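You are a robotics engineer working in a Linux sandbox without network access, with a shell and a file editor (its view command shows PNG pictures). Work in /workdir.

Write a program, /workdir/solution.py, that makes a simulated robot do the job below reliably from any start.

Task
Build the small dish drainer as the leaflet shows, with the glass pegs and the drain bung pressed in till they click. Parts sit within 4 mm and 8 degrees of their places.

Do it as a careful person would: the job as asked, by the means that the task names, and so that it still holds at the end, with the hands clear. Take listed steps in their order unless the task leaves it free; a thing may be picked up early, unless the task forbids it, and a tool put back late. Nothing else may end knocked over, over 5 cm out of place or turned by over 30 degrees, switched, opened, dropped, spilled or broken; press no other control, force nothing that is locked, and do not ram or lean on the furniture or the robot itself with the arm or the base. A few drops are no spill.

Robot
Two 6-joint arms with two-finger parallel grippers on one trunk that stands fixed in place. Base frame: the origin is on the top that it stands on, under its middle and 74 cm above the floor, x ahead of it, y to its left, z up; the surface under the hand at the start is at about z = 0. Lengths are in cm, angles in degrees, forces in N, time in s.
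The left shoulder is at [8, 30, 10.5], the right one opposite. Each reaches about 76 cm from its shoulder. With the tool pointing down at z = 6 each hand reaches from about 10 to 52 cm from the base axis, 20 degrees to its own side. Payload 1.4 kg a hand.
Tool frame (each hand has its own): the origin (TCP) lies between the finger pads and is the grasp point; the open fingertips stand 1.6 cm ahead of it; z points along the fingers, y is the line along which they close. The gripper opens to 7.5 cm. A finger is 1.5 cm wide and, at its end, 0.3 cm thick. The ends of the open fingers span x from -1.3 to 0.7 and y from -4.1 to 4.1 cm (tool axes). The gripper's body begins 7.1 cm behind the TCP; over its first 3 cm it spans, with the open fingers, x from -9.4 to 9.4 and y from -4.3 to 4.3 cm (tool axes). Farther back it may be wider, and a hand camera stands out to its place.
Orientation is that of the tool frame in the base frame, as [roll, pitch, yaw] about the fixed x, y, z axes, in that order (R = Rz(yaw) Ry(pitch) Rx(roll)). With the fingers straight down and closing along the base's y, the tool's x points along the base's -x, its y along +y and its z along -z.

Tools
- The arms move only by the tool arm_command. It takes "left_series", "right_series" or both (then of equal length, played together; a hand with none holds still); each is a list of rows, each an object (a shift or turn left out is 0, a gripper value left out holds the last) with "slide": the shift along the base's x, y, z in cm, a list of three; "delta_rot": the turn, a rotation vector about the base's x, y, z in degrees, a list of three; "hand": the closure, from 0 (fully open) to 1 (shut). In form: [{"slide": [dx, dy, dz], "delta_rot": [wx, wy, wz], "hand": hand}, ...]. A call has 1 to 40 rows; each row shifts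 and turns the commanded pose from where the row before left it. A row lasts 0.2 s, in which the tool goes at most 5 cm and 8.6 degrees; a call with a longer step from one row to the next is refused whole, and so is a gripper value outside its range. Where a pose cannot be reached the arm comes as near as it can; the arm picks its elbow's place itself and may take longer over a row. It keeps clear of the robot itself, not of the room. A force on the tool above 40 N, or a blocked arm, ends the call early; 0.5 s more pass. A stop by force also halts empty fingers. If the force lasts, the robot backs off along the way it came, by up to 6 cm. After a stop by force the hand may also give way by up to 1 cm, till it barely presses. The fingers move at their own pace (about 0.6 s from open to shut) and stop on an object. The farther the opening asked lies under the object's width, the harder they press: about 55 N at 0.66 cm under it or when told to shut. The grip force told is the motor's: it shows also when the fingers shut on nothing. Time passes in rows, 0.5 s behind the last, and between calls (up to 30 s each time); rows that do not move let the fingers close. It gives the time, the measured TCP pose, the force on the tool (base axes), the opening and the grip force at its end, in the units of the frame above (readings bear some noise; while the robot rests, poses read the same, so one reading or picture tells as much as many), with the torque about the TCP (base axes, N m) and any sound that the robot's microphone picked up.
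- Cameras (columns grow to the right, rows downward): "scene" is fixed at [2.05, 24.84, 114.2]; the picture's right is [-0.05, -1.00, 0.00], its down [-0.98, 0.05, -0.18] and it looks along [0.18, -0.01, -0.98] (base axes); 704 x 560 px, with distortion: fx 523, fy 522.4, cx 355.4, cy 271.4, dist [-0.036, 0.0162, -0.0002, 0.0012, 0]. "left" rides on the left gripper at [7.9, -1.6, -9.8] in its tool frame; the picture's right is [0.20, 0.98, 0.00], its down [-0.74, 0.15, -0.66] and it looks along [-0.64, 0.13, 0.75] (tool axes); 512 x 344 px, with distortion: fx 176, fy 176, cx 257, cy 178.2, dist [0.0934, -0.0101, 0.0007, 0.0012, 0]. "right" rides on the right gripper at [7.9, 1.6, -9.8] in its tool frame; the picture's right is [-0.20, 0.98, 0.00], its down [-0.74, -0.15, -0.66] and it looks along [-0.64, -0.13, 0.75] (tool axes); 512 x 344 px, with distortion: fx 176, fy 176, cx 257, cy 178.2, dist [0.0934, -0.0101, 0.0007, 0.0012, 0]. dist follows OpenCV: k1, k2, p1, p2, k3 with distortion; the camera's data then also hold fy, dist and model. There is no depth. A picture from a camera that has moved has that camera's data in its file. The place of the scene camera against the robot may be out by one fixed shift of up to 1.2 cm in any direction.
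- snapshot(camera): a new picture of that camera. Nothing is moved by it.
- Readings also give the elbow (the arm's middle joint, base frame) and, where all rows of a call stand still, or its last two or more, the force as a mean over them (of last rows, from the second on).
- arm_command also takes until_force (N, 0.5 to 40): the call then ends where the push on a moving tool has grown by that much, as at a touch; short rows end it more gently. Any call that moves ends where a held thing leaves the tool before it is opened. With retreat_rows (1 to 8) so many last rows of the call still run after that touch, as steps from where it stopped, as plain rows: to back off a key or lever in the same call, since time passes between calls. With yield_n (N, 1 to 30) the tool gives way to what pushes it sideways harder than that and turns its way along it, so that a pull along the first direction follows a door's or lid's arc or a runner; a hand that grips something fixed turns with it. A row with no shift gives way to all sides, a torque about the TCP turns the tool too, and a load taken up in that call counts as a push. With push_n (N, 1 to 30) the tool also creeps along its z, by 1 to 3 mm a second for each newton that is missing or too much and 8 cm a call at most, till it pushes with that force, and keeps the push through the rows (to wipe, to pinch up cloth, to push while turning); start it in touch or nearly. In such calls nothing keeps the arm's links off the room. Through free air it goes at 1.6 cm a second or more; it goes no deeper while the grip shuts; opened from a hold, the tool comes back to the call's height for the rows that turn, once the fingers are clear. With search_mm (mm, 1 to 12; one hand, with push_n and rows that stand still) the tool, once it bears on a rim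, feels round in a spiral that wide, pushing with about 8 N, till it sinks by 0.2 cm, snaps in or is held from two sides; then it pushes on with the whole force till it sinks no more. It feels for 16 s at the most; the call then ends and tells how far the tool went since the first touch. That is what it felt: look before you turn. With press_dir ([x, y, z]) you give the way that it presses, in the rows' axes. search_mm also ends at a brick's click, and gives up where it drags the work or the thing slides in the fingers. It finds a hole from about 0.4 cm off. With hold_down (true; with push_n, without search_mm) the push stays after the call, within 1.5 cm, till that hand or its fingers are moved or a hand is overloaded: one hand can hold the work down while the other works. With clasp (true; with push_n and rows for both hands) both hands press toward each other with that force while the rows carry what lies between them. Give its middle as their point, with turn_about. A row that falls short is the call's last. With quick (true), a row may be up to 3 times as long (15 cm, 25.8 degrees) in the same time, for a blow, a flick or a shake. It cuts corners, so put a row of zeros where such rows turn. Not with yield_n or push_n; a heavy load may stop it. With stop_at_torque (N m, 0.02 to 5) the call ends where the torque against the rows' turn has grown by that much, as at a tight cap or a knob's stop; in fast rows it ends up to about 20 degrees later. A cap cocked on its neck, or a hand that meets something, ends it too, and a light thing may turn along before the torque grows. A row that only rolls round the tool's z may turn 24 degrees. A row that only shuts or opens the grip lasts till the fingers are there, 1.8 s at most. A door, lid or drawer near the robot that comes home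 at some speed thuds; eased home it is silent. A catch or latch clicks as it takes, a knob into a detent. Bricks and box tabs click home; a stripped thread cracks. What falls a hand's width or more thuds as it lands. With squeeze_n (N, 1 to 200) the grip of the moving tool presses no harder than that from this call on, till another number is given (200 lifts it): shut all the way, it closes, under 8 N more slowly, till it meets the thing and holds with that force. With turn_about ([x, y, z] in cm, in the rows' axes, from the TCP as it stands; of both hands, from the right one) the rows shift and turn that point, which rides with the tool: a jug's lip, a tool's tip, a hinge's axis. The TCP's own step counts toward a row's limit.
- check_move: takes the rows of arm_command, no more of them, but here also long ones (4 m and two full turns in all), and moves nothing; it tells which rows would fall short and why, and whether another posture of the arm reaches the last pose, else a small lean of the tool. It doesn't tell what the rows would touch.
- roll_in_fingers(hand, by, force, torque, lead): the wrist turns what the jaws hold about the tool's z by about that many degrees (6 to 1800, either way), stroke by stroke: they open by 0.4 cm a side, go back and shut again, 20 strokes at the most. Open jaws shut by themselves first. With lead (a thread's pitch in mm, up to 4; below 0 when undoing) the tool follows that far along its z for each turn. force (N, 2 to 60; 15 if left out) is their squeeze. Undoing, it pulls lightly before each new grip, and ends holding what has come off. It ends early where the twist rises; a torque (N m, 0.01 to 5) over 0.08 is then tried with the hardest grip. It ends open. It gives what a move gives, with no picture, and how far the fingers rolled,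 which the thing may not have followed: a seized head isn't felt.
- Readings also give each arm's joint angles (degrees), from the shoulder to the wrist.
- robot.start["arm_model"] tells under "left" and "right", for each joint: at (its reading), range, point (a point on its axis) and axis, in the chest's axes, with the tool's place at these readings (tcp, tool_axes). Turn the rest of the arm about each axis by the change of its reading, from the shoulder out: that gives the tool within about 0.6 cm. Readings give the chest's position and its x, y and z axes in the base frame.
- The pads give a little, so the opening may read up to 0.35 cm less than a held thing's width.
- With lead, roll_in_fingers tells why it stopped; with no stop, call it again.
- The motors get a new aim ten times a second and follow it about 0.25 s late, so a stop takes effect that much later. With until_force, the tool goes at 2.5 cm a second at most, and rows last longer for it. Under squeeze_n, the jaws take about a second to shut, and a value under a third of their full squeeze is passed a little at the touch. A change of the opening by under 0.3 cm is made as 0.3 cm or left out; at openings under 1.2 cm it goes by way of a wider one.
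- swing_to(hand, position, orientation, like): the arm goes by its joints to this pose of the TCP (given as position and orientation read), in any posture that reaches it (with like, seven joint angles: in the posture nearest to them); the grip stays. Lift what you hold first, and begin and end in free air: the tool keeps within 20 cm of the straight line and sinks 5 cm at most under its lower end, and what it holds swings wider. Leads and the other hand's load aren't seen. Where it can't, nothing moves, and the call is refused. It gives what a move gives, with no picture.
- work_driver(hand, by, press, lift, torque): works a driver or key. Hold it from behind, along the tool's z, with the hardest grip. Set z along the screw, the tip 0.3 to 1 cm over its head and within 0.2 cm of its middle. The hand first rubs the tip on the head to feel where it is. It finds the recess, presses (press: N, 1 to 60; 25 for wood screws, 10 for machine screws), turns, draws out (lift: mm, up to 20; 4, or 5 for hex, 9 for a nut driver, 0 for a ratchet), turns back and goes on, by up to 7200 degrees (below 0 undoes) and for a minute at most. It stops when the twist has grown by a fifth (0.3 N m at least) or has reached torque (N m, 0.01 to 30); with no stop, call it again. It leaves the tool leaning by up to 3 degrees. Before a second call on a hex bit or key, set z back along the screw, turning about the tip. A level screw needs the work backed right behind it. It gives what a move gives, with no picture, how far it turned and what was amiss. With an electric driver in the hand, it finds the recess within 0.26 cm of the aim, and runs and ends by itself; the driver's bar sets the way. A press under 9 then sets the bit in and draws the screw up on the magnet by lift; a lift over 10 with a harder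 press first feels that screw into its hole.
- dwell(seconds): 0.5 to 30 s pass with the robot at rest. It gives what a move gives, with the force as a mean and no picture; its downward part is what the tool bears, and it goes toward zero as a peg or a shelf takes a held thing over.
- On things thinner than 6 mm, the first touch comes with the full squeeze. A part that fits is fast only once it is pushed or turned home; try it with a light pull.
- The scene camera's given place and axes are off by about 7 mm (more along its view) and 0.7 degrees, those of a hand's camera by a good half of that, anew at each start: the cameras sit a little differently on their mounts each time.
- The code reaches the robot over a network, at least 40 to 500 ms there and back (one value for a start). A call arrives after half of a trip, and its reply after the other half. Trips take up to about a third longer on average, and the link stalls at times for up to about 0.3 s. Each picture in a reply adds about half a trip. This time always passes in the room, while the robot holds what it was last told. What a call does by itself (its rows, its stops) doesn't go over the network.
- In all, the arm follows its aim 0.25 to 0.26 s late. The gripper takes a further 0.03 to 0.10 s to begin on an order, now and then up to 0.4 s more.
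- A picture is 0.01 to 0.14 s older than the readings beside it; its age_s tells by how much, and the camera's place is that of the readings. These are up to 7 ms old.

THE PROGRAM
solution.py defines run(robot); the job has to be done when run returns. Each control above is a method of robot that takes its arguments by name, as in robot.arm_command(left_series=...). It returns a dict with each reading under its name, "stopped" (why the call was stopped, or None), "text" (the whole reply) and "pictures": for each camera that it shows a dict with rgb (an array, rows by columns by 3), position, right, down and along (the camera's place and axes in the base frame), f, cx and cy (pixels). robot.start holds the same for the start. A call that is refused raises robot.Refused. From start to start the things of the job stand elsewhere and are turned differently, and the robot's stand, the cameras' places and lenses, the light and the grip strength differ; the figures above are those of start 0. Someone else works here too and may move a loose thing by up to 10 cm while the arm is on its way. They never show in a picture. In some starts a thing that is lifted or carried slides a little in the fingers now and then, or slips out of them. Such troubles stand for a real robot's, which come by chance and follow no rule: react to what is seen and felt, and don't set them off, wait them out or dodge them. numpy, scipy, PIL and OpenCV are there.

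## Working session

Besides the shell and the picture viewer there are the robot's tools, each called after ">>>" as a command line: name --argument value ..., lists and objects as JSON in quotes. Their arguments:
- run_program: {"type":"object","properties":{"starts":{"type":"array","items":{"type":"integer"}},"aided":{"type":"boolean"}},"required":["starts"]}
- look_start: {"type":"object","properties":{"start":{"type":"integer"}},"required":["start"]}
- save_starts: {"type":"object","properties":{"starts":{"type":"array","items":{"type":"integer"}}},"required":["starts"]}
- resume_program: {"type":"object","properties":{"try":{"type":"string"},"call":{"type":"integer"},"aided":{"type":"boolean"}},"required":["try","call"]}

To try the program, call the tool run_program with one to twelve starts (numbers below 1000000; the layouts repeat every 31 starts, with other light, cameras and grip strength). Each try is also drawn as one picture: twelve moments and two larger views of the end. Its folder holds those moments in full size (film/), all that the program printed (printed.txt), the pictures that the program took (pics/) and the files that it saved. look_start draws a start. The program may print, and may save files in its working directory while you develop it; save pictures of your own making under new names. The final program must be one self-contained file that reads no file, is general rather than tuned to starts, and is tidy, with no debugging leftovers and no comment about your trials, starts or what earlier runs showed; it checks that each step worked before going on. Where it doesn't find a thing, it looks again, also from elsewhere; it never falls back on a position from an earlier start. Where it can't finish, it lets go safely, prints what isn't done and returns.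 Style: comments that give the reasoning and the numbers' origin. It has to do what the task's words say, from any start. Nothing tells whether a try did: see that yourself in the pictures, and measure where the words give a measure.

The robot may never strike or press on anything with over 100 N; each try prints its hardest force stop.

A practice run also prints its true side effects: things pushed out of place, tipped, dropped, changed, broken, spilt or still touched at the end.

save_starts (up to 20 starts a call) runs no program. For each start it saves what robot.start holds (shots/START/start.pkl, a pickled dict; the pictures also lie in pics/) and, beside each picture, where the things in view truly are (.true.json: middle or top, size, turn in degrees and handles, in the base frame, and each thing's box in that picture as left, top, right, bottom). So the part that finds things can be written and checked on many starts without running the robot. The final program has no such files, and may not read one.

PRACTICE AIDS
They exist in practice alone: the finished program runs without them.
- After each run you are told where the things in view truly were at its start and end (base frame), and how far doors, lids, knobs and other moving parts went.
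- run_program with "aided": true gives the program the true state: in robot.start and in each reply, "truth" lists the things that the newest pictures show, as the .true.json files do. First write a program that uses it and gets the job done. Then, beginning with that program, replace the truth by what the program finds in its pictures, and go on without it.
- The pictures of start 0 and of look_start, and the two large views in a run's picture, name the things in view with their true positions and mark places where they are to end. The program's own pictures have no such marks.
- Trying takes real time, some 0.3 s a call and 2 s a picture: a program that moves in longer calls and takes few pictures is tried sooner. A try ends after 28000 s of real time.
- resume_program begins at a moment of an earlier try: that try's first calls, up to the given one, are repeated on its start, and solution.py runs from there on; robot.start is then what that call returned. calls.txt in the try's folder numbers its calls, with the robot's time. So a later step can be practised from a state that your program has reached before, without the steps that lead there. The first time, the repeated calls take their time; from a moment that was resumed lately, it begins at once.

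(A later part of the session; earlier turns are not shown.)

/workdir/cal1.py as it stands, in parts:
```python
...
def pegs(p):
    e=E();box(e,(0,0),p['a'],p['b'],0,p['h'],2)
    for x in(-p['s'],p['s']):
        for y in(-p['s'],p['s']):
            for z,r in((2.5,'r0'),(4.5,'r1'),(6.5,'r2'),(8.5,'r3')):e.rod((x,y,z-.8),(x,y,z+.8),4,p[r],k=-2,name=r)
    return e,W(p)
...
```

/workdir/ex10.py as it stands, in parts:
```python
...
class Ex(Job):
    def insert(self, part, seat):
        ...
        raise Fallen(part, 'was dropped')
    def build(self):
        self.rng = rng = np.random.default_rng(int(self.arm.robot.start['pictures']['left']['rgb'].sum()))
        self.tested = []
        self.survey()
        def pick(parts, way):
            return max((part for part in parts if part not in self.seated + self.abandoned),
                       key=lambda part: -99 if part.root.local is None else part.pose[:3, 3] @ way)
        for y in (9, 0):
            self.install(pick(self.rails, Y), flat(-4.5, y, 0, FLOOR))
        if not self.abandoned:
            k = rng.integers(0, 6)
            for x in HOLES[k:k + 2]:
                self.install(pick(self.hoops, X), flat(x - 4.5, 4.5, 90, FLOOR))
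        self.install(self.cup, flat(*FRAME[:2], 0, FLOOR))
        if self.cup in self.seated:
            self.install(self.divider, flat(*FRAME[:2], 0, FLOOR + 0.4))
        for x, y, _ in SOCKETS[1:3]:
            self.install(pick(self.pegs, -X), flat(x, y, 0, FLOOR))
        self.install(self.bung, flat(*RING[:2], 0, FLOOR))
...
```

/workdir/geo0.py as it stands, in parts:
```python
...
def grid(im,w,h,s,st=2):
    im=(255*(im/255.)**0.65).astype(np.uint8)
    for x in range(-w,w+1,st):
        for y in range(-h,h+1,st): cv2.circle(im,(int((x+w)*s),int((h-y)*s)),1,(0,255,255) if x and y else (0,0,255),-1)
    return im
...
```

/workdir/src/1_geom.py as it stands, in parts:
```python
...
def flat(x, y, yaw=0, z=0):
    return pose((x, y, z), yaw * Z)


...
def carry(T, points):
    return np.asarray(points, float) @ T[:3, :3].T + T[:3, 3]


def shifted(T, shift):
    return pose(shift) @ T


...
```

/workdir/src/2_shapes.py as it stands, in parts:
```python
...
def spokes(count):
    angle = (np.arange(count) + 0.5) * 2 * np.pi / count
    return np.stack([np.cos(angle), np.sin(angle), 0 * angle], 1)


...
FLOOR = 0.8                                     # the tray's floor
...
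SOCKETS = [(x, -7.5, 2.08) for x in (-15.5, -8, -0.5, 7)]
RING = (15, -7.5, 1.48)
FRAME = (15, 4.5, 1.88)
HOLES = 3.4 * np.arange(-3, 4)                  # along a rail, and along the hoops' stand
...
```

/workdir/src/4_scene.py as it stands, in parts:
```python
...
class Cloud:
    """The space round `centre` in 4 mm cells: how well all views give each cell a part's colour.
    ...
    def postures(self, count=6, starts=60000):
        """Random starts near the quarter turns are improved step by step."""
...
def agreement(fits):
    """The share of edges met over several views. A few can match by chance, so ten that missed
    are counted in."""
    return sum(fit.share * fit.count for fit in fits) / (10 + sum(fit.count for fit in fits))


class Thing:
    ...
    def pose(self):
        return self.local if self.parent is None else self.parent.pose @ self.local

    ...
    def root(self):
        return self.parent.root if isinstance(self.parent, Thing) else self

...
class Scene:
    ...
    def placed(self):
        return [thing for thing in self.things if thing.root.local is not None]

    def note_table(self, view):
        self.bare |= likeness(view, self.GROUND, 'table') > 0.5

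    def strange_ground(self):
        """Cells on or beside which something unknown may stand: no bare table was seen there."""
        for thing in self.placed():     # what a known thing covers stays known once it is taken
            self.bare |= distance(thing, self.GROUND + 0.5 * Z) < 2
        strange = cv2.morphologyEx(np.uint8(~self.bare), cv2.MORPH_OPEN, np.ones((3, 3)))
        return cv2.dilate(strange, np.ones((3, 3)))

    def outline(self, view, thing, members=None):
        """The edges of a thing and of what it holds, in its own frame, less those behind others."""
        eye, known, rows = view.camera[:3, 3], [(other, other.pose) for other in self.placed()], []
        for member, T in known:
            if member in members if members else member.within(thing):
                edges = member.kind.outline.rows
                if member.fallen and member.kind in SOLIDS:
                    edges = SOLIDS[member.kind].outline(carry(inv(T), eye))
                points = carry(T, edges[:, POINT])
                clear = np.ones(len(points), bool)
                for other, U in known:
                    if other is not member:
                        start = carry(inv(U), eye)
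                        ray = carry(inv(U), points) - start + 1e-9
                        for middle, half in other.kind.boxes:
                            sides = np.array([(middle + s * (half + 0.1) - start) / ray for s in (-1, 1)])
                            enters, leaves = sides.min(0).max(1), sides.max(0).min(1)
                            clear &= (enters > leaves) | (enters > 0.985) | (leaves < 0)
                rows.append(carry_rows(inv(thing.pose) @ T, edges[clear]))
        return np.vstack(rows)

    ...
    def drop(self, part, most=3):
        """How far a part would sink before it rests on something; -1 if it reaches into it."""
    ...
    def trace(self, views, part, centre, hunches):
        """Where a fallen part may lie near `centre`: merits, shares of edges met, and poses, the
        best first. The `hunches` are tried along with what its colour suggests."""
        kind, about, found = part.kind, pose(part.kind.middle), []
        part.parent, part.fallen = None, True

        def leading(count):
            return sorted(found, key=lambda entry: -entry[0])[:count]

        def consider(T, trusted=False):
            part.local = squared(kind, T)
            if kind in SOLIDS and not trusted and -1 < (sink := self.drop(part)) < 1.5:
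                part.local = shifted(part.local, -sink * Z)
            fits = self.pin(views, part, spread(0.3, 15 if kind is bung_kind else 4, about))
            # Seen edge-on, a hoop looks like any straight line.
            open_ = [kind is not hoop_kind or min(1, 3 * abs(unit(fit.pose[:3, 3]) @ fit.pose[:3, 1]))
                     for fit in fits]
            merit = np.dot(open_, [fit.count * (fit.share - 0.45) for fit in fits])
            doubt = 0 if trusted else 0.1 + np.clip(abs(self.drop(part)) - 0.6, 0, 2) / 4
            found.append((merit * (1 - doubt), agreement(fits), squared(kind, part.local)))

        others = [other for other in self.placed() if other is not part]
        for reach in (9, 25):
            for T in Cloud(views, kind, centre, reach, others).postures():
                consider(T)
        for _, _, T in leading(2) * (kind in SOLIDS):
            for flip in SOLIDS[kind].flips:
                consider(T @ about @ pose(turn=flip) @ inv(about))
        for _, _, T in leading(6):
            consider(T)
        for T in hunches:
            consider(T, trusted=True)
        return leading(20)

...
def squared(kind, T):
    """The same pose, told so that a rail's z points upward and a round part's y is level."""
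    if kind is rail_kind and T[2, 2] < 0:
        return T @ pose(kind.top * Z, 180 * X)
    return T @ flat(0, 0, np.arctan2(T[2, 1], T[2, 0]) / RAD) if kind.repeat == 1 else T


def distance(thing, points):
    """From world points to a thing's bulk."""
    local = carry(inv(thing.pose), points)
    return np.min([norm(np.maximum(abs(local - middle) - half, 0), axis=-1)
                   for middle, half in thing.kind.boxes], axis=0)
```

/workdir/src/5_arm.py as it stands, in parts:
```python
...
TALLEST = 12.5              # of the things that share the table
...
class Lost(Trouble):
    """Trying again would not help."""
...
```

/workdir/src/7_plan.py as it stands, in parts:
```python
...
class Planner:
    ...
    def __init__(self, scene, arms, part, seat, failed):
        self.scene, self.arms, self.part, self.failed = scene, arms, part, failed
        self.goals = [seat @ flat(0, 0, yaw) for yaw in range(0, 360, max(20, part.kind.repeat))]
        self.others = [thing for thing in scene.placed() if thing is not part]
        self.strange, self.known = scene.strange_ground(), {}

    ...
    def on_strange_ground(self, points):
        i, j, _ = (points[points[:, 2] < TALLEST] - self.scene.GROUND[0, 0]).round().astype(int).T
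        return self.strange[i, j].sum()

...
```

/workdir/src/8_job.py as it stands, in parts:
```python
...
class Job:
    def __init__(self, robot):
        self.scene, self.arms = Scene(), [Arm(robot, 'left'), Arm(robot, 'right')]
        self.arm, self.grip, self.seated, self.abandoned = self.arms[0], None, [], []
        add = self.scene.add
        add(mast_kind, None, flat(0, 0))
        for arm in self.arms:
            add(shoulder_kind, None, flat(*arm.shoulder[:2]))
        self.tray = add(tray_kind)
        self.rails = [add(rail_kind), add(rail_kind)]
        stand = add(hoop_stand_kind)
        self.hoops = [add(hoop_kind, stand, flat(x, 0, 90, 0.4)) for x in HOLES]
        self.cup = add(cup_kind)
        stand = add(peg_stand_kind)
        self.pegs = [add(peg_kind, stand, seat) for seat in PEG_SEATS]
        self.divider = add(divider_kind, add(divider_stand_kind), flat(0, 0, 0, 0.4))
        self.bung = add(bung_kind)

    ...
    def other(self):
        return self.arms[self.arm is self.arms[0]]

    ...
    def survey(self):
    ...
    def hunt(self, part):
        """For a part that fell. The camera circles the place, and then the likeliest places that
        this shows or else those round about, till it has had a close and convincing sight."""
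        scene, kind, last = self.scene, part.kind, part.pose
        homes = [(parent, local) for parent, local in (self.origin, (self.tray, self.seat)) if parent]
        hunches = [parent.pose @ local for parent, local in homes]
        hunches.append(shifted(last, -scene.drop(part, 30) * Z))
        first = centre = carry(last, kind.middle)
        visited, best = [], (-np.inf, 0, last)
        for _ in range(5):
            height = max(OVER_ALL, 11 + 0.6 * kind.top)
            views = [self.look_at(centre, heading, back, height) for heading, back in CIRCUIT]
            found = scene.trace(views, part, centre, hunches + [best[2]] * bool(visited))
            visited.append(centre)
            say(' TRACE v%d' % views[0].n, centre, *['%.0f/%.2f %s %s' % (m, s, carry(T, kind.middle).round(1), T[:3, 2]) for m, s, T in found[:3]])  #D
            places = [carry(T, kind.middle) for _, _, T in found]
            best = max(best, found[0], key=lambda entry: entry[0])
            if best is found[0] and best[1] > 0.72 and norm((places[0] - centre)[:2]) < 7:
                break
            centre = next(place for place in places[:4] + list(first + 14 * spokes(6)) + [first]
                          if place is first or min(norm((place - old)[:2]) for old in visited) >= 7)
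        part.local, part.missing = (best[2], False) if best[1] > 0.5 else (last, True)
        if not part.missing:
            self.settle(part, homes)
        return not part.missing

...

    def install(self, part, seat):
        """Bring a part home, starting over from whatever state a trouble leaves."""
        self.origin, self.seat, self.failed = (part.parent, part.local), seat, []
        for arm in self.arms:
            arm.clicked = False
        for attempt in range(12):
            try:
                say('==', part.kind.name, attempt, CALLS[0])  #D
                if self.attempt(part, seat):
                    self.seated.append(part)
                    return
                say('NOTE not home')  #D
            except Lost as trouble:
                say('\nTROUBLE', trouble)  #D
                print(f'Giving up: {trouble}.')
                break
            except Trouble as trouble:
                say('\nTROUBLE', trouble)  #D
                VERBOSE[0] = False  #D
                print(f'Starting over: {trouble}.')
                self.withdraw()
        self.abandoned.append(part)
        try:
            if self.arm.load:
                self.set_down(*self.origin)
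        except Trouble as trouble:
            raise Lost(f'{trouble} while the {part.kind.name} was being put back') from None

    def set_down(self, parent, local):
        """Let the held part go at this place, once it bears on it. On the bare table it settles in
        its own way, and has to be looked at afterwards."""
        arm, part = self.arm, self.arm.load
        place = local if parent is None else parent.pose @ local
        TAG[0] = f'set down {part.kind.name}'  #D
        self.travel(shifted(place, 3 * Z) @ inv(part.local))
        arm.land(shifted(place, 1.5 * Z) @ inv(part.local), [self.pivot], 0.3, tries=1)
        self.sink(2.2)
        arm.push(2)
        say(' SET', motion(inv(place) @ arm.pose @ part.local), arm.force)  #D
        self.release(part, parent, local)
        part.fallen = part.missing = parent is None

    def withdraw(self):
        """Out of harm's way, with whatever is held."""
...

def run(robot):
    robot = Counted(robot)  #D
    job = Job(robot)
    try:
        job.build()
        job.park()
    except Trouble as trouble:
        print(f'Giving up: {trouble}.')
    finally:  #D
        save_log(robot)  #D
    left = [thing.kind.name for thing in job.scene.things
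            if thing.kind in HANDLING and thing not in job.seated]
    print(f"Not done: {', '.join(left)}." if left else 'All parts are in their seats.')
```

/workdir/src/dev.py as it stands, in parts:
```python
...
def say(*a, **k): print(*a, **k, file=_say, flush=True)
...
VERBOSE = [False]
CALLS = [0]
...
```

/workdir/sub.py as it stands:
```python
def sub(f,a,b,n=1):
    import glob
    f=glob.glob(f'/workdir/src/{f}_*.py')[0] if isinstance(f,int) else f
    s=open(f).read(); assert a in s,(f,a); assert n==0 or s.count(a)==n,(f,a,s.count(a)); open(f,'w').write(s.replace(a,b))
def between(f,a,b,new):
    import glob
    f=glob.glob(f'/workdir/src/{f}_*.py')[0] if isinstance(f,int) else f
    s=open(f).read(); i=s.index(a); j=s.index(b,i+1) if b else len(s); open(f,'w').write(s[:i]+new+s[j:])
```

```bash
cd /workdir && python3 - <<'E'
from sub import *
sub(4,"                    if other is not member:\n","                    if other is not member and not other.missing:\n")
sub(7,"if thing is not part]\n        self.strange, self.known = scene.strange_ground(), {}","if thing is not part and not thing.missing]\n        self.strange, self.known = scene.strange_ground(), {}")
sub(7,'''        i, j, _ = (points[points[:, 2] < TALLEST] - self.scene.GROUND[0, 0]).round().astype(int).T
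        return self.strange[i, j].sum()''','''        return self.strange[self.scene.cells(points[points[:, 2] < TALLEST])].sum()''')
sub(4,'''    def note_table(self, view):''','''    def cells(self, points):
        cells = np.clip((points - self.GROUND[0, 0])[:, :2].round(), 0, np.subtract(self.bare.shape, 1))
        return tuple(cells.astype(int).T)

    def note_table(self, view):''')
sub(4,'''        for thing in self.placed():     # what a known thing covers stays known once it is taken
            self.bare |= distance(thing, self.GROUND + 0.5 * Z) < 2
''','''        for thing in self.placed():     # what a known thing covers stays known once it is taken
            if not thing.fallen:
                self.bare |= distance(thing, self.GROUND + 0.5 * Z) < 2
''')
sub(4,'''        part.parent, part.fallen = None, True

        def leading''','''        part.parent, part.fallen = None, True
        strange = self.strange_ground()     # the leaflet's pictures can pass for parts

        def leading''')
sub(4,'''            found.append((merit * (1 - doubt), agreement(fits), squared(kind, part.local)))
''','''            astray = strange[self.cells(carry(part.pose, kind.grains))].mean()
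            found.append((merit * (1 - doubt) * (1 - 0.9 * astray), agreement(fits), squared(kind, part.local)))
''')
sub(4,'''        others = [other for other in self.placed() if other is not part]
        for reach in (9, 25):
            for T in Cloud(views, kind, centre, reach, others).postures():
                consider(T)
''','''        others = [other for other in self.placed() if other is not part and not other.missing]
        for reach in (9, 25):
            cloud = Cloud(views, kind, centre, reach, others)
            cloud.filled[strange[self.cells(cloud.grid[:, 0])].reshape(cloud.size[:2]) > 0, 1:] *= 0.5
            for T in cloud.postures():
                consider(T)
''')
sub(8,"list(first + 14 * spokes(6)) + [first]","[hunches[-2][:3, 3], *first + 14 * spokes(6), first]")
between(8,"    def install(self","    def set_down(",'''    def install(self, part, seat):
        """Bring a part home, starting over from whatever state a trouble leaves."""
        self.origin, self.seat, self.failed = (part.parent, part.local), seat, []
        for arm in self.arms:
            arm.clicked = False
        for attempt in range(10):
            try:
                say('==', part.kind.name, attempt, CALLS[0])  #D
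                if self.attempt(part, seat):
                    self.seated.append(part)
                    return True
                say('NOTE not home')  #D
            except Lost as trouble:
                say('\\nTROUBLE', trouble)  #D
                print(f'Leaving it for now: {trouble}.')
                break
            except Trouble as trouble:
                say('\\nTROUBLE', trouble)  #D
                VERBOSE[0] = False  #D
                print(f'Starting over: {trouble}.')
                self.withdraw()
        try:
            if self.arm.load:
                self.set_down(*self.origin)
        except Trouble as trouble:
            raise Lost(f'{trouble} while the {part.kind.name} was being put back') from None
        return False

''')
between(8,"    def build(self):","def run(robot)",'''    def fill(self, parts, seats, way):
        """Seat like parts, beginning with the one that lies farthest in this direction. They can take
        each other's seats, so one that gives trouble waits till the others are out of its way."""
        waiting = sorted((part for part in parts if part not in self.seated),
                         key=lambda part: np.inf if part.root.missing else -part.pose[:3, 3] @ way)
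        for part in waiting:
            if part not in self.berths:
                self.berths[part] = seats.pop(0)
            if self.install(part, self.berths[part]):
                continue
            if part.parent is not self.tray:
                seats.insert(0, self.berths.pop(part))
            if len(parts) > 1 and waiting.count(part) < 2:
                waiting.append(part)

    def build(self):
        """The leaflet's steps: parts, their seats, the order of taking them, and what they rest in."""
        self.survey()
        steps = [(self.rails, [flat(-4.5, y, 0, FLOOR) for y in (9, 0)], Y, []),
                 (self.hoops, [flat(x - 4.5, 4.5, 90, FLOOR) for x in HOLES], X, self.rails),
                 ([self.cup], [flat(*FRAME[:2], 0, FLOOR)], X, []),
                 ([self.divider], [flat(*FRAME[:2], 0, FLOOR + 0.4)], X, [self.cup]),
                 (self.pegs, [flat(x, y, 0, FLOOR) for x, y, _ in SOCKETS], -X, []),
                 ([self.bung], [flat(*RING[:2], 0, FLOOR)], X, [])]
        # A part that fell out of reach may be within it once the stands round it are empty.
        for parts, seats, way, needs in steps + steps:
            if all(need in self.seated for need in needs):
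                self.fill(parts, seats, way)


''')
sub(8,"self.arm, self.grip, self.seated, self.abandoned = self.arms[0], None, [], []","self.arm, self.grip, self.seated, self.berths = self.arms[0], None, [], {}")
s=open('ex10.py').read()
s=s[:s.index("        self.survey()")]+'''        if SHORT: self.hoops = self.hoops[-3:]; self.pegs = self.pegs[:2]
        super().build()
Job = Ex
'''
open('ex10.py','w').write("\nSHORT = True"+s)
E
sed -n '/def hunt/,/def settle/p' src/8_job.py
```

```text
    def hunt(self, part):
        """For a part that fell. The camera circles the place, and then the likeliest places that
        this shows or else those round about, till it has had a close and convincing sight."""
        scene, kind, last = self.scene, part.kind, part.pose
        homes = [(parent, local) for parent, local in (self.origin, (self.tray, self.seat)) if parent]
        hunches = [parent.pose @ local for parent, local in homes]
        hunches.append(shifted(last, -scene.drop(part, 30) * Z))
        first = centre = carry(last, kind.middle)
        visited, best = [], (-np.inf, 0, last)
        for _ in range(5):
            height = max(OVER_ALL, 11 + 0.6 * kind.top)
            views = [self.look_at(centre, heading, back, height) for heading, back in CIRCUIT]
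            found = scene.trace(views, part, centre, hunches + [best[2]] * bool(visited))
            visited.append(centre)
            say(' TRACE v%d' % views[0].n, centre, *['%.0f/%.2f %s %s' % (m, s, carry(T, kind.middle).round(1), T[:3, 2]) for m, s, T in found[:3]])  #D
            places = [carry(T, kind.middle) for _, _, T in found]
            best = max(best, found[0], key=lambda entry: entry[0])
            if best is found[0] and best[1] > 0.72 and norm((places[0] - centre)[:2]) < 7:
                break
            centre = next(place for place in places[:4] + [hunches[-2][:3, 3], *first + 14 * spokes(6), first]
                          if place is first or min(norm((place - old)[:2]) for old in visited) >= 7)
        part.local, part.missing = (best[2], False) if best[1] > 0.5 else (last, True)
        if not part.missing:
            self.settle(part, homes)
        return not part.missing

    def settle(self, part, homes):
```

```bash
cd /workdir && python3 - <<'E'
from sub import *
sub(8,'''        hunches = [parent.pose @ local for parent, local in homes]
        hunches.append(shifted(last, -scene.drop(part, 30) * Z))
        first = centre = carry(last, kind.middle)
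''','''        hunches = [shifted(last, -scene.drop(part, 30) * Z)] + [parent.pose @ local for parent, local in homes]
        centre = carry(last, kind.middle)
        around = [hunches[-1][:3, 3], *centre + 14 * spokes(6)]
''')
sub(8,'''            centre = next(place for place in places[:4] + [hunches[-2][:3, 3], *first + 14 * spokes(6), first]
                          if place is first or min(norm((place - old)[:2]) for old in visited) >= 7)
''','''            centre = max(places[:4] + around,
                         key=lambda place: min(7, *(norm((place - old)[:2]) for old in visited)))
''')
E
./build.sh src/dev.py
```

```text
2270 solution.py
```

>>> run_program --starts '[97,98,102,104,107,108,110,111,112,116,117,118]' --aided true

```text
start 97: the program ran to its end; ended at 1093 s after 476 calls; force stops 0; side effects: none; picture: runs/026_start97/film.png
truly, at the start (base frame, cm): drainer base middle [32.3, 31.6, 1.2], turned -87.0 degrees; drainer rail middle [48.5, 49.7, 0.9], turned -88.0 degrees; drainer rail middle [49.8, 19.8, 0.9], turned -93.0 degrees; plate hoop middle [14.5, 64.1, 5.1], turned -8.0 degrees; plate hoop middle [17.9, 63.6, 5.1], turned -8.0 degrees; plate hoop middle [21.3, 63.1, 5.1], turned -8.0 degrees; plate hoop middle [24.6, 62.6, 5.1], turned -8.0 degrees; plate hoop middle [28.0, 62.1, 5.1], turned -8.0 degrees; plate hoop middle [31.4, 61.6, 5.1], turned -8.0 degrees; plate hoop middle [34.7, 61.2, 5.1], turned -8.0 degrees; cutlery cup middle [25.9, 4.7, 4.3], turned -92.0 degrees; cup divider middle [28.8, -6.6, 5.7], turned -87.0 degrees; glass peg middle [37.8, 5.1, 5.6], turned -105.0 degrees; glass peg middle [43.3, 3.7, 5.6], turned -105.0 degrees; glass peg middle [41.8, -1.7, 5.6],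 turned -105.0 degrees; drain bung middle [11.5, -1.0, 1.3], turned -110.0 degrees
truly, at the end (base frame, cm): drainer base middle [32.2, 31.6, 1.2], turned -87.0 degrees; drainer rail middle [41.0, 36.4, 1.7], turned -87.0 degrees; drainer rail middle [32.0, 36.0, 1.7], turned 93.0 degrees; plate hoop middle [36.9, 26.2, 5.5], turned -87.0 degrees; plate hoop middle [36.6, 32.6, 5.5], turned -87.0 degrees; plate hoop middle [36.4, 36.2, 5.5], turned -87.0 degrees; plate hoop middle [36.4, 39.6, 5.5], turned -88.0 degrees; plate hoop middle [36.1, 43.0, 5.5], turned -87.0 degrees; plate hoop middle [36.0, 46.5, 5.5], turned -87.0 degrees; cutlery cup middle [37.4, 16.7, 5.1], turned -87.0 degrees; cup divider middle [37.4, 16.8, 6.5], turned -87.0 degrees; glass peg middle [24.4, 39.2, 6.1], turned -48.0 degrees; glass peg middle [25.1, 24.2, 6.1], turned -67.0 degrees; glass peg middle [24.0, 46.7, 6.1], turned -7.0 degrees; glass peg middle [24.7, 31.7, 6.1], turned -49.0 degrees; drain bung middle [25.5, 16.1, 2.1], turned -97.0 degrees
All parts are in their seats.

start 98: the program ran to its end; ended at 1209 s after 570 calls; force stops 0; side effects: none; picture: runs/026_start98/film.png
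truly, at the start (base frame, cm): drainer base middle [30.5, 38.0, 1.2], turned -101.0 degrees; drainer rail middle [49.0, 53.1, 0.9], turned -90.0 degrees; drainer rail middle [49.0, 22.0, 0.9], turned -90.0 degrees; plate hoop middle [11.1, 67.7, 5.1], turned 3.0 degrees; plate hoop middle [14.5, 67.9, 5.1], turned 3.0 degrees; plate hoop middle [17.9, 68.0, 5.1], turned 3.0 degrees; plate hoop middle [28.1, 68.5, 5.1], turned 3.0 degrees; plate hoop middle [31.5, 68.7, 5.1], turned 3.0 degrees; cutlery cup middle [22.2, 10.6, 4.3], turned -81.0 degrees; cup divider middle [29.0, 0.1, 5.7], turned -100.0 degrees; glass peg middle [36.9, 8.5, 5.6], turned -69.0 degrees; glass peg middle [42.1, 10.5, 5.6], turned -69.0 degrees; glass peg middle [38.9, 3.3, 5.6], turned -69.0 degrees; glass peg middle [44.1, 5.3, 5.6], turned -69.0 degrees; drain bung middle [11.3, 13.2, 1.3], turned -58.0 degrees; white filter cartridge middle [38.5, -20.5, 4.0], turned -90.0 degrees
truly, at the end (base frame, cm): drainer base middle [30.5, 38.0, 1.2], turned -101.0 degrees; drainer rail middle [40.1, 40.7, 1.7], turned -101.0 degrees; drainer rail middle [31.3, 42.4, 1.7], turned 79.0 degrees; plate hoop middle [33.7, 31.6, 5.5], turned -101.0 degrees; plate hoop middle [34.4, 35.1, 5.5], turned -101.0 degrees; plate hoop middle [35.1, 38.2, 5.5], turned -101.0 degrees; plate hoop middle [35.7, 41.6, 5.5], turned -102.0 degrees; plate hoop middle [36.4, 44.9, 5.5], turned -101.0 degrees; plate hoop middle [37.0, 48.2, 5.5], turned -102.0 degrees; plate hoop middle [37.7, 51.5, 5.5], turned -101.0 degrees; cutlery cup middle [31.9, 22.4, 5.1], turned -101.0 degrees; cup divider middle [32.0, 22.4, 6.5], turned -101.0 degrees; glass peg middle [26.2, 54.6, 6.1], turned 48.0 degrees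; glass peg middle [23.2, 39.9, 6.1], turned 7.0 degrees; glass peg middle [24.7, 47.3, 6.1], turned 8.0 degrees; glass peg middle [21.8, 32.6, 6.1], turned -71.0 degrees
Starting over: the bung is not at its place.
All parts are in their seats.

start 102: the program ran to its end; ended at 969 s after 497 calls; force stops 0; side effects: none; picture: runs/026_start102/film.png
truly, at the start (base frame, cm): drainer base middle [28.2, 31.1, 1.2], turned -89.0 degrees; drainer rail middle [44.2, 48.9, 0.9], turned -91.0 degrees; drainer rail middle [44.1, 17.4, 0.9], turned -89.0 degrees; plate hoop middle [14.3, 60.4, 5.1], turned -1.0 degrees; plate hoop middle [17.7, 60.4, 5.1], turned -1.0 degrees; plate hoop middle [21.1, 60.3, 5.1], turned -1.0 degrees; plate hoop middle [24.5, 60.2, 5.1], turned -1.0 degrees; plate hoop middle [27.9, 60.2, 5.1], turned -1.0 degrees; plate hoop middle [31.3, 60.1, 5.1], turned -1.0 degrees; plate hoop middle [34.7, 60.0, 5.1], turned -1.0 degrees; cutlery cup middle [17.8, 5.3, 4.3], turned -96.0 degrees; cup divider middle [35.6, -6.3, 5.7], turned -63.0 degrees; glass peg middle [32.7, 6.6, 5.6], turned -83.0 degrees; glass peg middle [38.2, 7.3, 5.6], turned -83.0 degrees; glass peg middle [33.4, 1.1, 5.6], turned -83.0 degrees; glass peg middle [38.9, 1.8, 5.6], turned -83.0 degrees
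truly, at the end (base frame, cm): drainer base middle [28.1, 31.1, 1.2], turned -89.0 degrees; drainer rail middle [37.0, 35.9, 1.7], turned -89.0 degrees; drainer rail middle [28.0, 35.7, 1.7], turned 91.0 degrees; plate hoop middle [32.7, 25.6, 5.5], turned -89.0 degrees; plate hoop middle [32.6, 28.9, 5.5], turned -89.0 degrees; plate hoop middle [32.5, 32.4, 5.5], turned -89.0 degrees; plate hoop middle [32.5, 35.8, 5.5], turned -89.0 degrees; plate hoop middle [32.4, 39.2, 5.5], turned -89.0 degrees; plate hoop middle [32.3, 42.6, 5.5], turned -89.0 degrees; plate hoop middle [32.3, 46.0, 5.5], turned -89.0 degrees; cutlery cup middle [32.9, 16.3, 5.1], turned -89.0 degrees; cup divider middle [32.9, 16.3, 6.5], turned -89.0 degrees; glass peg middle [20.3, 46.5, 6.1], turned -19.0 degrees; glass peg middle [20.6, 31.5, 6.1], turned -40.0 degrees; glass peg middle [20.5, 39.0, 6.1], turned 1.0 degrees; glass peg middle [20.8, 24.0, 6.1], turned -120.0 degrees
All parts are in their seats.

start 104: the program ran to its end; ended at 981 s after 499 calls; force stops 0; side effects: none; picture: runs/026_start104/film.png
truly, at the start (base frame, cm): drainer base middle [25.6, 36.1, 1.2], turned -89.0 degrees; drainer rail middle [41.4, 53.0, 0.9], turned -92.0 degrees; drainer rail middle [41.2, 16.1, 0.9], turned -91.0 degrees; plate hoop middle [15.5, 65.5, 5.1], turned -3.0 degrees; plate hoop middle [18.9, 65.3, 5.1], turned -3.0 degrees; plate hoop middle [22.3, 65.1, 5.1], turned -3.0 degrees; plate hoop middle [25.6, 64.9, 5.1], turned -3.0 degrees; plate hoop middle [29.0, 64.7, 5.1], turned -3.0 degrees; plate hoop middle [32.4, 64.5, 5.1], turned -3.0 degrees; plate hoop middle [35.8, 64.3, 5.1], turned -3.0 degrees; cutlery cup middle [21.4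, 5.3, 4.3], turned -92.0 degrees; cup divider middle [29.5, -3.2, 5.7], turned -92.0 degrees; glass peg middle [30.7, 11.2, 5.6], turned -90.0 degrees; glass peg middle [36.3, 11.2, 5.6], turned -90.0 degrees; glass peg middle [30.6, 5.6, 5.6], turned -90.0 degrees; glass peg middle [36.2, 5.6, 5.6], turned -90.0 degrees
truly, at the end (base frame, cm): drainer base middle [25.7, 36.0, 1.2], turned -89.0 degrees; drainer rail middle [34.6, 40.6, 1.7], turned -89.0 degrees; drainer rail middle [25.6, 40.5, 1.7], turned 91.0 degrees; plate hoop middle [30.2, 30.3, 5.5], turned -90.0 degrees; plate hoop middle [30.1, 33.7, 5.5], turned -90.0 degrees; plate hoop middle [30.1, 37.2, 5.5], turned -90.0 degrees; plate hoop middle [30.0, 40.5, 5.5], turned -90.0 degrees; plate hoop middle [30.0, 43.9, 5.5], turned -90.0 degrees; plate hoop middle [30.0, 47.1, 5.5], turned -90.0 degrees; plate hoop middle [29.9, 50.8, 5.5], turned -89.0 degrees; cutlery cup middle [30.3, 21.1, 5.1], turned 91.0 degrees; cup divider middle [30.2, 21.1, 6.5], turned -89.0 degrees; glass peg middle [18.0, 51.4, 6.1], turned -20.0 degrees; glass peg middle [18.2, 36.4, 6.1], turned -40.0 degrees; glass peg middle [18.1, 43.9, 6.1], turned 20.0 degrees; glass peg middle [18.3, 28.9, 6.1], turned -40.0 degrees
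All parts are in their seats.

start 107: the program ran to its end; ended at 2860 s after 1407 calls; force stops 0; side effects: none; picture: runs/026_start107/film.png
truly, at the start (base frame, cm): drainer base middle [27.3, 31.4, 1.2], turned -87.0 degrees; drainer rail middle [44.1, 50.3, 0.9], turned -90.0 degrees; drainer rail middle [44.0, 13.0, 0.9], turned -92.0 degrees; plate hoop middle [16.8, 65.8, 5.1], turned -8.0 degrees; plate hoop middle [20.2, 65.3, 5.1], turned -8.0 degrees; plate hoop middle [23.6, 64.8, 5.1], turned -8.0 degrees; plate hoop middle [26.9, 64.3, 5.1], turned -8.0 degrees; plate hoop middle [30.3, 63.8, 5.1], turned -8.0 degrees; plate hoop middle [33.7, 63.4, 5.1], turned -8.0 degrees; plate hoop middle [37.0, 62.9, 5.1], turned -8.0 degrees; cutlery cup middle [23.7, 4.4, 4.3], turned -95.0 degrees; cup divider middle [23.9, -4.3, 5.7], turned -103.0 degrees; glass peg middle [32.9, 2.8, 5.6], turned -87.0 degrees; glass peg middle [38.5, 3.1, 5.6], turned -87.0 degrees; glass peg middle [33.2, -2.8, 5.6], turned -87.0 degrees; glass peg middle [38.8, -2.5, 5.6], turned -87.0 degrees
truly, at the end (base frame, cm): drainer base middle [27.3, 31.4, 1.2], turned -87.0 degrees; drainer rail middle [36.1, 36.4, 1.7], turned -87.0 degrees; drainer rail middle [27.1, 35.9, 1.7], turned 93.0 degrees; plate hoop middle [16.9, 65.9, 5.1], turned -8.0 degrees; plate hoop middle [20.4, 65.3, 5.1], turned -8.0 degrees; plate hoop middle [23.7, 64.9, 5.1], turned -8.0 degrees; plate hoop middle [3.6, 63.9, 0.3], turned -98.0 degrees; plate hoop middle [31.4, 39.5, 5.5], turned -87.0 degrees; plate hoop middle [31.2, 42.9, 5.5], turned -87.0 degrees; plate hoop middle [31.1, 46.3, 5.5], turned -87.0 degrees; cutlery cup middle [23.7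, 4.4, 4.3], turned -95.0 degrees; cup divider middle [23.9, -4.3, 5.7], turned -103.0 degrees; glass peg middle [32.9, 2.8, 5.6], turned -87.0 degrees; glass peg middle [38.5, 3.1, 5.6], turned -87.0 degrees; glass peg middle [33.2, -2.8, 5.6], turned -87.0 degrees; glass peg middle [38.8, -2.5, 5.6], turned -87.0 degrees
Starting over: the hoop slipped out of the fingers.
Starting over: the hoop did not go into its seat.
Starting over: the hoop did not go into its seat.
Starting over: the hoop did not go into its seat.
Starting over: the hoop did not go into its seat.
Starting over: the hoop did not go into its seat.
Starting over: the hoop did not go into its seat.
Starting over: the hoop did not go into its seat.
Starting over: the hoop did not go into its seat.
Giving up: the hoop slipped out of the fingers while the hoop was being put back.
Not done: hoop, hoop, hoop, hoop, cup, peg, peg, peg, peg, divider, bung.

start 108: the program ran to its end; ended at 1458 s after 683 calls; force stops 0; side effects: none; picture: runs/026_start108/film.png
truly, at the start (base frame, cm): drainer base middle [28.3, 34.0, 1.2], turned -91.0 degrees; drainer rail middle [44.0, 48.0, 0.9], turned -90.0 degrees; drainer rail middle [44.0, 17.0, 0.9], turned -90.0 degrees; plate hoop middle [6.9, 66.9, 5.1], turned -13.0 degrees; plate hoop middle [10.2, 66.2, 5.1], turned -13.0 degrees; plate hoop middle [13.5, 65.4, 5.1], turned -13.0 degrees; plate hoop middle [16.8, 64.7, 5.1], turned -13.0 degrees; plate hoop middle [20.1, 64.0, 5.1], turned -13.0 degrees; plate hoop middle [23.5, 63.2, 5.1], turned -13.0 degrees; plate hoop middle [26.8, 62.5, 5.1], turned -13.0 degrees; cutlery cup middle [18.0, 8.3, 4.3], turned -92.0 degrees; cup divider middle [28.6, -8.0,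 5.7], turned -106.0 degrees; glass peg middle [31.6, 5.7, 5.6], turned -71.0 degrees; glass peg middle [36.9, 7.5, 5.6], turned -71.0 degrees; glass peg middle [33.4, 0.4, 5.6], turned -71.0 degrees; glass peg middle [38.7, 2.2, 5.6], turned -71.0 degrees
truly, at the end (base frame, cm): drainer base middle [28.3, 34.0, 1.2], turned -91.0 degrees; drainer rail middle [37.3, 38.4, 1.7], turned -91.0 degrees; drainer rail middle [28.3, 38.6, 1.7], turned 89.0 degrees; plate hoop middle [32.7, 28.3, 5.5], turned -91.0 degrees; plate hoop middle [32.7, 31.7, 5.5], turned -91.0 degrees; plate hoop middle [32.8, 35.1, 5.5], turned -91.0 degrees; plate hoop middle [32.8, 38.5, 5.5], turned -91.0 degrees; plate hoop middle [32.9, 41.9, 5.5], turned -91.0 degrees; plate hoop middle [32.9, 45.3, 5.5], turned -91.0 degrees; plate hoop middle [32.9, 48.7, 5.5], turned -91.0 degrees; cutlery cup middle [32.7, 19.0, 5.1], turned -91.0 degrees; cup divider middle [32.8, 18.9, 6.5], turned -91.0 degrees; glass peg middle [21.0, 49.6, 6.1], turned 39.0 degrees; glass peg middle [20.8, 34.6, 6.1], turned -21.0 degrees; glass peg middle [20.9, 42.1, 6.1], turned -2.0 degrees; glass peg middle [20.7, 27.1, 6.1], turned -101.0 degrees
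Starting over: the hoop did not go into its seat.
All parts are in their seats.

start 110: the program ran to its end; ended at 1051 s after 513 calls; force stops 0; side effects: none; picture: runs/026_start110/film.png
truly, at the start (base frame, cm): drainer base middle [27.1, 32.7, 1.2], turned -94.0 degrees; drainer rail middle [43.2, 47.3, 0.9], turned -89.0 degrees; drainer rail middle [45.9, 17.3, 0.9], turned -91.0 degrees; plate hoop middle [6.2, 61.5, 5.1], turned 12.0 degrees; plate hoop middle [9.5, 62.2, 5.1], turned 12.0 degrees; plate hoop middle [12.9, 62.9, 5.1], turned 12.0 degrees; plate hoop middle [16.2, 63.6, 5.1], turned 12.0 degrees; plate hoop middle [19.5, 64.2, 5.1], turned 12.0 degrees; plate hoop middle [22.9, 64.9, 5.1], turned 12.0 degrees; plate hoop middle [26.2, 65.6, 5.1], turned 12.0 degrees; cutlery cup middle [19.6, 5.1, 4.3], turned -81.0 degrees; cup divider middle [24.1, -5.9, 5.7], turned -105.0 degrees; glass peg middle [32.9, 5.7, 5.6], turned -106.0 degrees; glass peg middle [38.3, 4.2, 5.6], turned -106.0 degrees; glass peg middle [31.4, 0.4, 5.6], turned -106.0 degrees; glass peg middle [36.8, -1.2, 5.6], turned -106.0 degrees
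truly, at the end (base frame, cm): drainer base middle [27.1, 32.7, 1.2], turned -94.0 degrees; drainer rail middle [36.3, 36.5, 1.7], turned -94.0 degrees; drainer rail middle [27.3, 37.1, 1.7], turned 86.0 degrees; plate hoop middle [31.1, 26.9, 5.5], turned -94.0 degrees; plate hoop middle [31.3, 30.0, 5.5], turned -94.0 degrees; plate hoop middle [31.5, 33.4, 5.5], turned -94.0 degrees; plate hoop middle [31.8, 36.8, 5.5], turned -94.0 degrees; plate hoop middle [32.0, 40.2, 5.5], turned -94.0 degrees; plate hoop middle [32.2, 43.6, 5.5], turned -94.0 degrees; plate hoop middle [32.5, 47.2, 5.5], turned -94.0 degrees; cutlery cup middle [30.5, 17.4, 5.1], turned -94.0 degrees; cup divider middle [30.5, 17.4, 6.5], turned -94.0 degrees; glass peg middle [19.1, 26.2, 6.1], turned -134.0 degrees; glass peg middle [19.6, 33.6, 6.1], turned -94.0 degrees; drain bung middle [18.6, 18.2, 2.1], turned -101.0 degrees; seal ring middle [18.0, -52.0, 1.0], turned -90.0 degrees
All parts are in their seats.

start 111: the program ran to its end; ended at 1387 s after 736 calls; force stops 0; side effects: none; picture: runs/026_start111/film.png
truly, at the start (base frame, cm): drainer base middle [27.3, 33.2, 1.2], turned -86.0 degrees; drainer rail middle [43.7, 48.3, 0.9], turned -89.0 degrees; drainer rail middle [43.8, 12.2, 0.9], turned -91.0 degrees; plate hoop middle [14.2, 65.6, 5.1], turned 5.0 degrees; plate hoop middle [17.6, 65.9, 5.1], turned 5.0 degrees; plate hoop middle [21.0, 66.1, 5.1], turned 5.0 degrees; plate hoop middle [24.4, 66.4, 5.1], turned 5.0 degrees; plate hoop middle [27.8, 66.7, 5.1], turned 5.0 degrees; plate hoop middle [31.2, 67.0, 5.1], turned 5.0 degrees; plate hoop middle [34.6, 67.3, 5.1], turned 5.0 degrees; cutlery cup middle [19.5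, 6.8, 4.3], turned -95.0 degrees; cup divider middle [25.3, -2.5, 5.7], turned -86.0 degrees; glass peg middle [31.8, 4.3, 5.6], turned -90.0 degrees; glass peg middle [37.4, 4.3, 5.6], turned -90.0 degrees; glass peg middle [31.8, -1.3, 5.6], turned -90.0 degrees; glass peg middle [37.4, -1.3, 5.6], turned -90.0 degrees
truly, at the end (base frame, cm): drainer base middle [27.3, 33.2, 1.2], turned -86.0 degrees; drainer rail middle [35.9, 38.3, 1.7], turned -86.0 degrees; drainer rail middle [26.9, 37.6, 1.7], turned 94.0 degrees; plate hoop middle [32.1, 27.7, 5.5], turned -86.0 degrees; plate hoop middle [31.8, 31.2, 5.5], turned -86.0 degrees; plate hoop middle [31.6, 34.3, 5.5], turned -86.0 degrees; plate hoop middle [31.4, 38.0, 5.5], turned -86.0 degrees; plate hoop middle [31.1, 41.4, 5.5], turned -86.0 degrees; plate hoop middle [31.0, 44.7, 5.5], turned -86.0 degrees; plate hoop middle [30.7, 48.1, 5.5], turned -86.0 degrees; cutlery cup middle [32.8, 18.6, 5.1], turned -86.0 degrees; cup divider middle [32.7, 18.6, 6.5], turned -86.0 degrees; glass peg middle [20.3, 25.7, 6.1], turned -86.0 degrees; glass peg middle [18.7, 48.1, 6.1], turned 38.0 degrees; glass peg middle [19.8, 33.1, 6.1], turned -80.0 degrees; drain bung middle [20.8, 17.7, 2.2], turned -59.0 degrees
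Starting over: the rail slipped out of the fingers.
Starting over: the hoop slipped out of the fingers.
Starting over: the fingers could not be brought over the peg.
Starting over: the fingers could not be brought over the peg.
Starting over: the peg stand is not at its place.
Starting over: the peg was not between the fingers, which shut to 0.0 cm.
Starting over: the fingers could not be brought over the peg.
Starting over: the peg was not between the fingers, which shut to 0.0 cm.
Starting over: the fingers could not be brought over the peg.
Starting over: the fingers could not be brought over the peg.
Starting over: the fingers could not be brought over the peg.
All parts are in their seats.

start 112: the program ran to its end; ended at 1394 s after 626 calls; force stops 0; side effects: none; picture: runs/026_start112/film.png
truly, at the start (base frame, cm): drainer base middle [27.4, 33.4, 1.2], turned -93.0 degrees; drainer rail middle [44.0, 48.0, 0.9], turned -90.0 degrees; drainer rail middle [44.2, 19.0, 0.9], turned -90.0 degrees; plate hoop middle [11.3, 64.6, 5.1], turned 9.0 degrees; plate hoop middle [14.6, 65.1, 5.1], turned 9.0 degrees; plate hoop middle [18.0, 65.7, 5.1], turned 9.0 degrees; plate hoop middle [21.3, 66.2, 5.1], turned 9.0 degrees; plate hoop middle [24.7, 66.8, 5.1], turned 9.0 degrees; plate hoop middle [28.1, 67.3, 5.1], turned 9.0 degrees; plate hoop middle [31.4, 67.9, 5.1], turned 9.0 degrees; cutlery cup middle [23.6, 4.7, 4.3], turned -86.0 degrees; cup divider middle [26.0, -7.1, 5.7], turned -80.0 degrees; glass peg middle [33.8, 6.2, 5.6], turned -97.0 degrees; glass peg middle [39.4, 5.5, 5.6], turned -97.0 degrees; glass peg middle [33.1, 0.6, 5.6], turned -97.0 degrees; glass peg middle [38.7, -0.1, 5.6], turned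 -97.0 degrees
truly, at the end (base frame, cm): drainer base middle [27.4, 33.4, 1.2], turned -93.0 degrees; drainer rail middle [36.6, 37.4, 1.7], turned -93.0 degrees; drainer rail middle [27.6, 37.9, 1.7], turned 87.0 degrees; plate hoop middle [31.5, 27.4, 5.5], turned -93.0 degrees; plate hoop middle [31.7, 30.9, 5.5], turned -93.0 degrees; plate hoop middle [31.8, 34.0, 5.5], turned -93.0 degrees; plate hoop middle [32.1, 37.7, 5.5], turned -93.0 degrees; plate hoop middle [32.3, 41.0, 5.5], turned -93.0 degrees; plate hoop middle [32.5, 44.4, 5.5], turned -93.0 degrees; plate hoop middle [32.7, 48.0, 5.5], turned -93.0 degrees; cutlery cup middle [31.0, 18.1, 5.1], turned 87.0 degrees; cup divider middle [31.1, 18.1, 6.5], turned -93.0 degrees; glass peg middle [20.4, 41.8, 6.1], turned 47.0 degrees; glass peg middle [19.5, 26.8, 6.1], turned -12.0 degrees; glass peg middle [20.8, 49.3, 6.1], turned -13.0 degrees; glass peg middle [19.9, 34.3, 6.1], turned 7.0 degrees
Starting over: the rail slipped out of the fingers.
All parts are in their seats.

start 116: the program ran to its end; ended at 1083 s after 509 calls; force stops 0; side effects: none; picture: runs/026_start116/film.png
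truly, at the start (base frame, cm): drainer base middle [27.3, 32.4, 1.2], turned -94.0 degrees; drainer rail middle [44.1, 50.3, 0.9], turned -93.0 degrees; drainer rail middle [44.7, 15.3, 0.9], turned -91.0 degrees; plate hoop middle [8.8, 64.4, 5.1], turned -7.0 degrees; plate hoop middle [12.2, 64.0, 5.1], turned -7.0 degrees; plate hoop middle [15.6, 63.5, 5.1], turned -7.0 degrees; plate hoop middle [18.9, 63.1, 5.1], turned -7.0 degrees; plate hoop middle [22.3, 62.7, 5.1], turned -7.0 degrees; plate hoop middle [25.7, 62.3, 5.1], turned -7.0 degrees; plate hoop middle [29.1, 61.9, 5.1], turned -7.0 degrees; cutlery cup middle [12.9, 4.6, 4.3], turned -90.0 degrees; cup divider middle [35.0, -7.4, 5.7], turned -65.0 degrees; glass peg middle [31.2, 6.8, 5.6], turned -85.0 degrees; glass peg middle [36.8, 7.3, 5.6], turned -85.0 degrees; glass peg middle [31.7, 1.2, 5.6], turned -85.0 degrees; glass peg middle [37.3, 1.7, 5.6], turned -85.0 degrees
truly, at the end (base frame, cm): drainer base middle [27.3, 32.4, 1.2], turned -94.0 degrees; drainer rail middle [36.5, 36.3, 1.7], turned -94.0 degrees; drainer rail middle [27.5, 36.9, 1.7], turned 86.0 degrees; plate hoop middle [31.3, 26.4, 5.5], turned -94.0 degrees; plate hoop middle [31.6, 29.8, 5.5], turned -94.0 degrees; plate hoop middle [31.7, 33.2, 5.5], turned -94.0 degrees; plate hoop middle [32.0, 36.6, 5.5], turned -94.0 degrees; plate hoop middle [32.3, 39.7, 5.5], turned -94.0 degrees; plate hoop middle [32.5, 43.4, 5.5], turned -94.0 degrees; plate hoop middle [32.7, 47.0, 5.5], turned -94.0 degrees; cutlery cup middle [30.7, 17.2, 5.1], turned -94.0 degrees; cup divider middle [30.7, 17.1, 6.5], turned -94.0 degrees; glass peg middle [20.3, 40.9, 6.1], turned -4.0 degrees; glass peg middle [19.3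, 25.9, 6.1], turned -126.0 degrees; drain bung middle [18.8, 17.9, 2.1], turned -74.0 degrees; seal ring middle [18.0, -52.0, 1.0], turned -90.0 degrees
All parts are in their seats.

start 117: the program ran to its end; ended at 1043 s after 530 calls; force stops 0; side effects: none; picture: runs/026_start117/film.png
truly, at the start (base frame, cm): drainer base middle [26.4, 33.4, 1.2], turned -87.0 degrees; drainer rail middle [43.1, 53.6, 0.9], turned -91.0 degrees; drainer rail middle [44.8, 11.7, 0.9], turned -85.0 degrees; plate hoop middle [9.0, 62.0, 5.1], turned 6.0 degrees; plate hoop middle [12.4, 62.3, 5.1], turned 6.0 degrees; plate hoop middle [15.8, 62.7, 5.1], turned 6.0 degrees; plate hoop middle [19.1, 63.0, 5.1], turned 6.0 degrees; plate hoop middle [22.5, 63.4, 5.1], turned 6.0 degrees; plate hoop middle [25.9, 63.7, 5.1], turned 6.0 degrees; plate hoop middle [29.3, 64.1, 5.1], turned 6.0 degrees; cutlery cup middle [15.1, 5.7, 4.3], turned -106.0 degrees; cup divider middle [30.1, -5.5, 5.7], turned -110.0 degrees; glass peg middle [32.9, 8.1, 5.6], turned -94.0 degrees; glass peg middle [38.5, 7.7, 5.6], turned -94.0 degrees; glass peg middle [32.5, 2.5, 5.6], turned -94.0 degrees; glass peg middle [38.1, 2.1, 5.6], turned -94.0 degrees
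truly, at the end (base frame, cm): drainer base middle [26.4, 33.4, 1.2], turned -87.0 degrees; drainer rail middle [35.1, 38.4, 1.7], turned -87.0 degrees; drainer rail middle [26.1, 37.9, 1.7], turned 93.0 degrees; plate hoop middle [31.1, 27.9, 5.5], turned -87.0 degrees; plate hoop middle [30.9, 31.4, 5.5], turned -87.0 degrees; plate hoop middle [30.7, 34.8, 5.5], turned -87.0 degrees; plate hoop middle [30.6, 37.9, 5.5], turned -87.0 degrees; plate hoop middle [30.3, 41.7, 5.5], turned -87.0 degrees; plate hoop middle [30.2, 44.9, 5.5], turned -87.0 degrees; plate hoop middle [30.0, 48.3, 5.5], turned -87.0 degrees; cutlery cup middle [31.6, 18.7, 5.1], turned -87.0 degrees; cup divider middle [31.6, 18.7, 6.5], turned -87.0 degrees; glass peg middle [18.4, 41.0, 6.1], turned -47.0 degrees; glass peg middle [19.2, 26.0, 6.1], turned -87.0 degrees; glass peg middle [18.0, 48.4, 6.1], turned 53.0 degrees; glass peg middle [18.8, 33.5, 6.1], turned -47.0 degrees
All parts are in their seats.

start 118: the program ran to its end; ended at 1244 s after 517 calls; force stops 0; side effects: none; picture: runs/026_start118/film.png
truly, at the start (base frame, cm): drainer base middle [26.9, 34.0, 1.2], turned -85.0 degrees; drainer rail middle [43.6, 52.7, 0.9], turned -90.0 degrees; drainer rail middle [44.0, 17.0, 0.9], turned -90.0 degrees; plate hoop middle [16.5, 62.7, 5.1], turned 7.0 degrees; plate hoop middle [19.9, 63.0, 5.1], turned 7.0 degrees; plate hoop middle [23.3, 63.4, 5.1], turned 7.0 degrees; plate hoop middle [26.6, 63.8, 5.1], turned 7.0 degrees; plate hoop middle [30.0, 64.2, 5.1], turned 7.0 degrees; plate hoop middle [33.4, 64.6, 5.1], turned 7.0 degrees; plate hoop middle [36.8, 65.0, 5.1], turned 7.0 degrees; cutlery cup middle [17.6,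 4.8, 4.3], turned -93.0 degrees; glass peg middle [31.9, 3.2, 5.6], turned -71.0 degrees; glass peg middle [37.2, 5.0, 5.6], turned -71.0 degrees; glass peg middle [33.7, -2.1, 5.6], turned -71.0 degrees; glass peg middle [39.0, -0.3, 5.6], turned -71.0 degrees; drain bung middle [11.1, -4.9, 1.3], turned -52.0 degrees
truly, at the end (base frame, cm): drainer base middle [26.9, 34.0, 1.2], turned -85.0 degrees; drainer rail middle [35.4, 39.2, 1.7], turned -85.0 degrees; drainer rail middle [26.5, 38.4, 1.7], turned 95.0 degrees; plate hoop middle [31.8, 28.6, 5.5], turned -85.0 degrees; plate hoop middle [31.6, 31.8, 5.5], turned -85.0 degrees; plate hoop middle [31.2, 35.4, 5.5], turned -85.0 degrees; plate hoop middle [30.9, 38.7, 5.5], turned -85.0 degrees; plate hoop middle [30.6, 42.0, 5.5], turned -85.0 degrees; plate hoop middle [30.3, 45.6, 5.5], turned -85.0 degrees; plate hoop middle [30.1, 48.9, 5.5], turned -85.0 degrees; cutlery cup middle [32.7, 19.5, 5.1], turned -85.0 degrees; cup divider middle [32.7, 19.6, 6.5], turned -85.0 degrees; glass peg middle [18.1, 48.7, 6.1], turned -15.0 degrees; glass peg middle [19.4, 33.8, 6.1], turned -15.0 degrees; glass peg middle [18.7, 41.3, 6.1], turned 3.0 degrees; glass peg middle [20.1, 26.3, 6.1], turned -95.0 degrees
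Starting over: the rail is not at its place.
All parts are in their seats.
```

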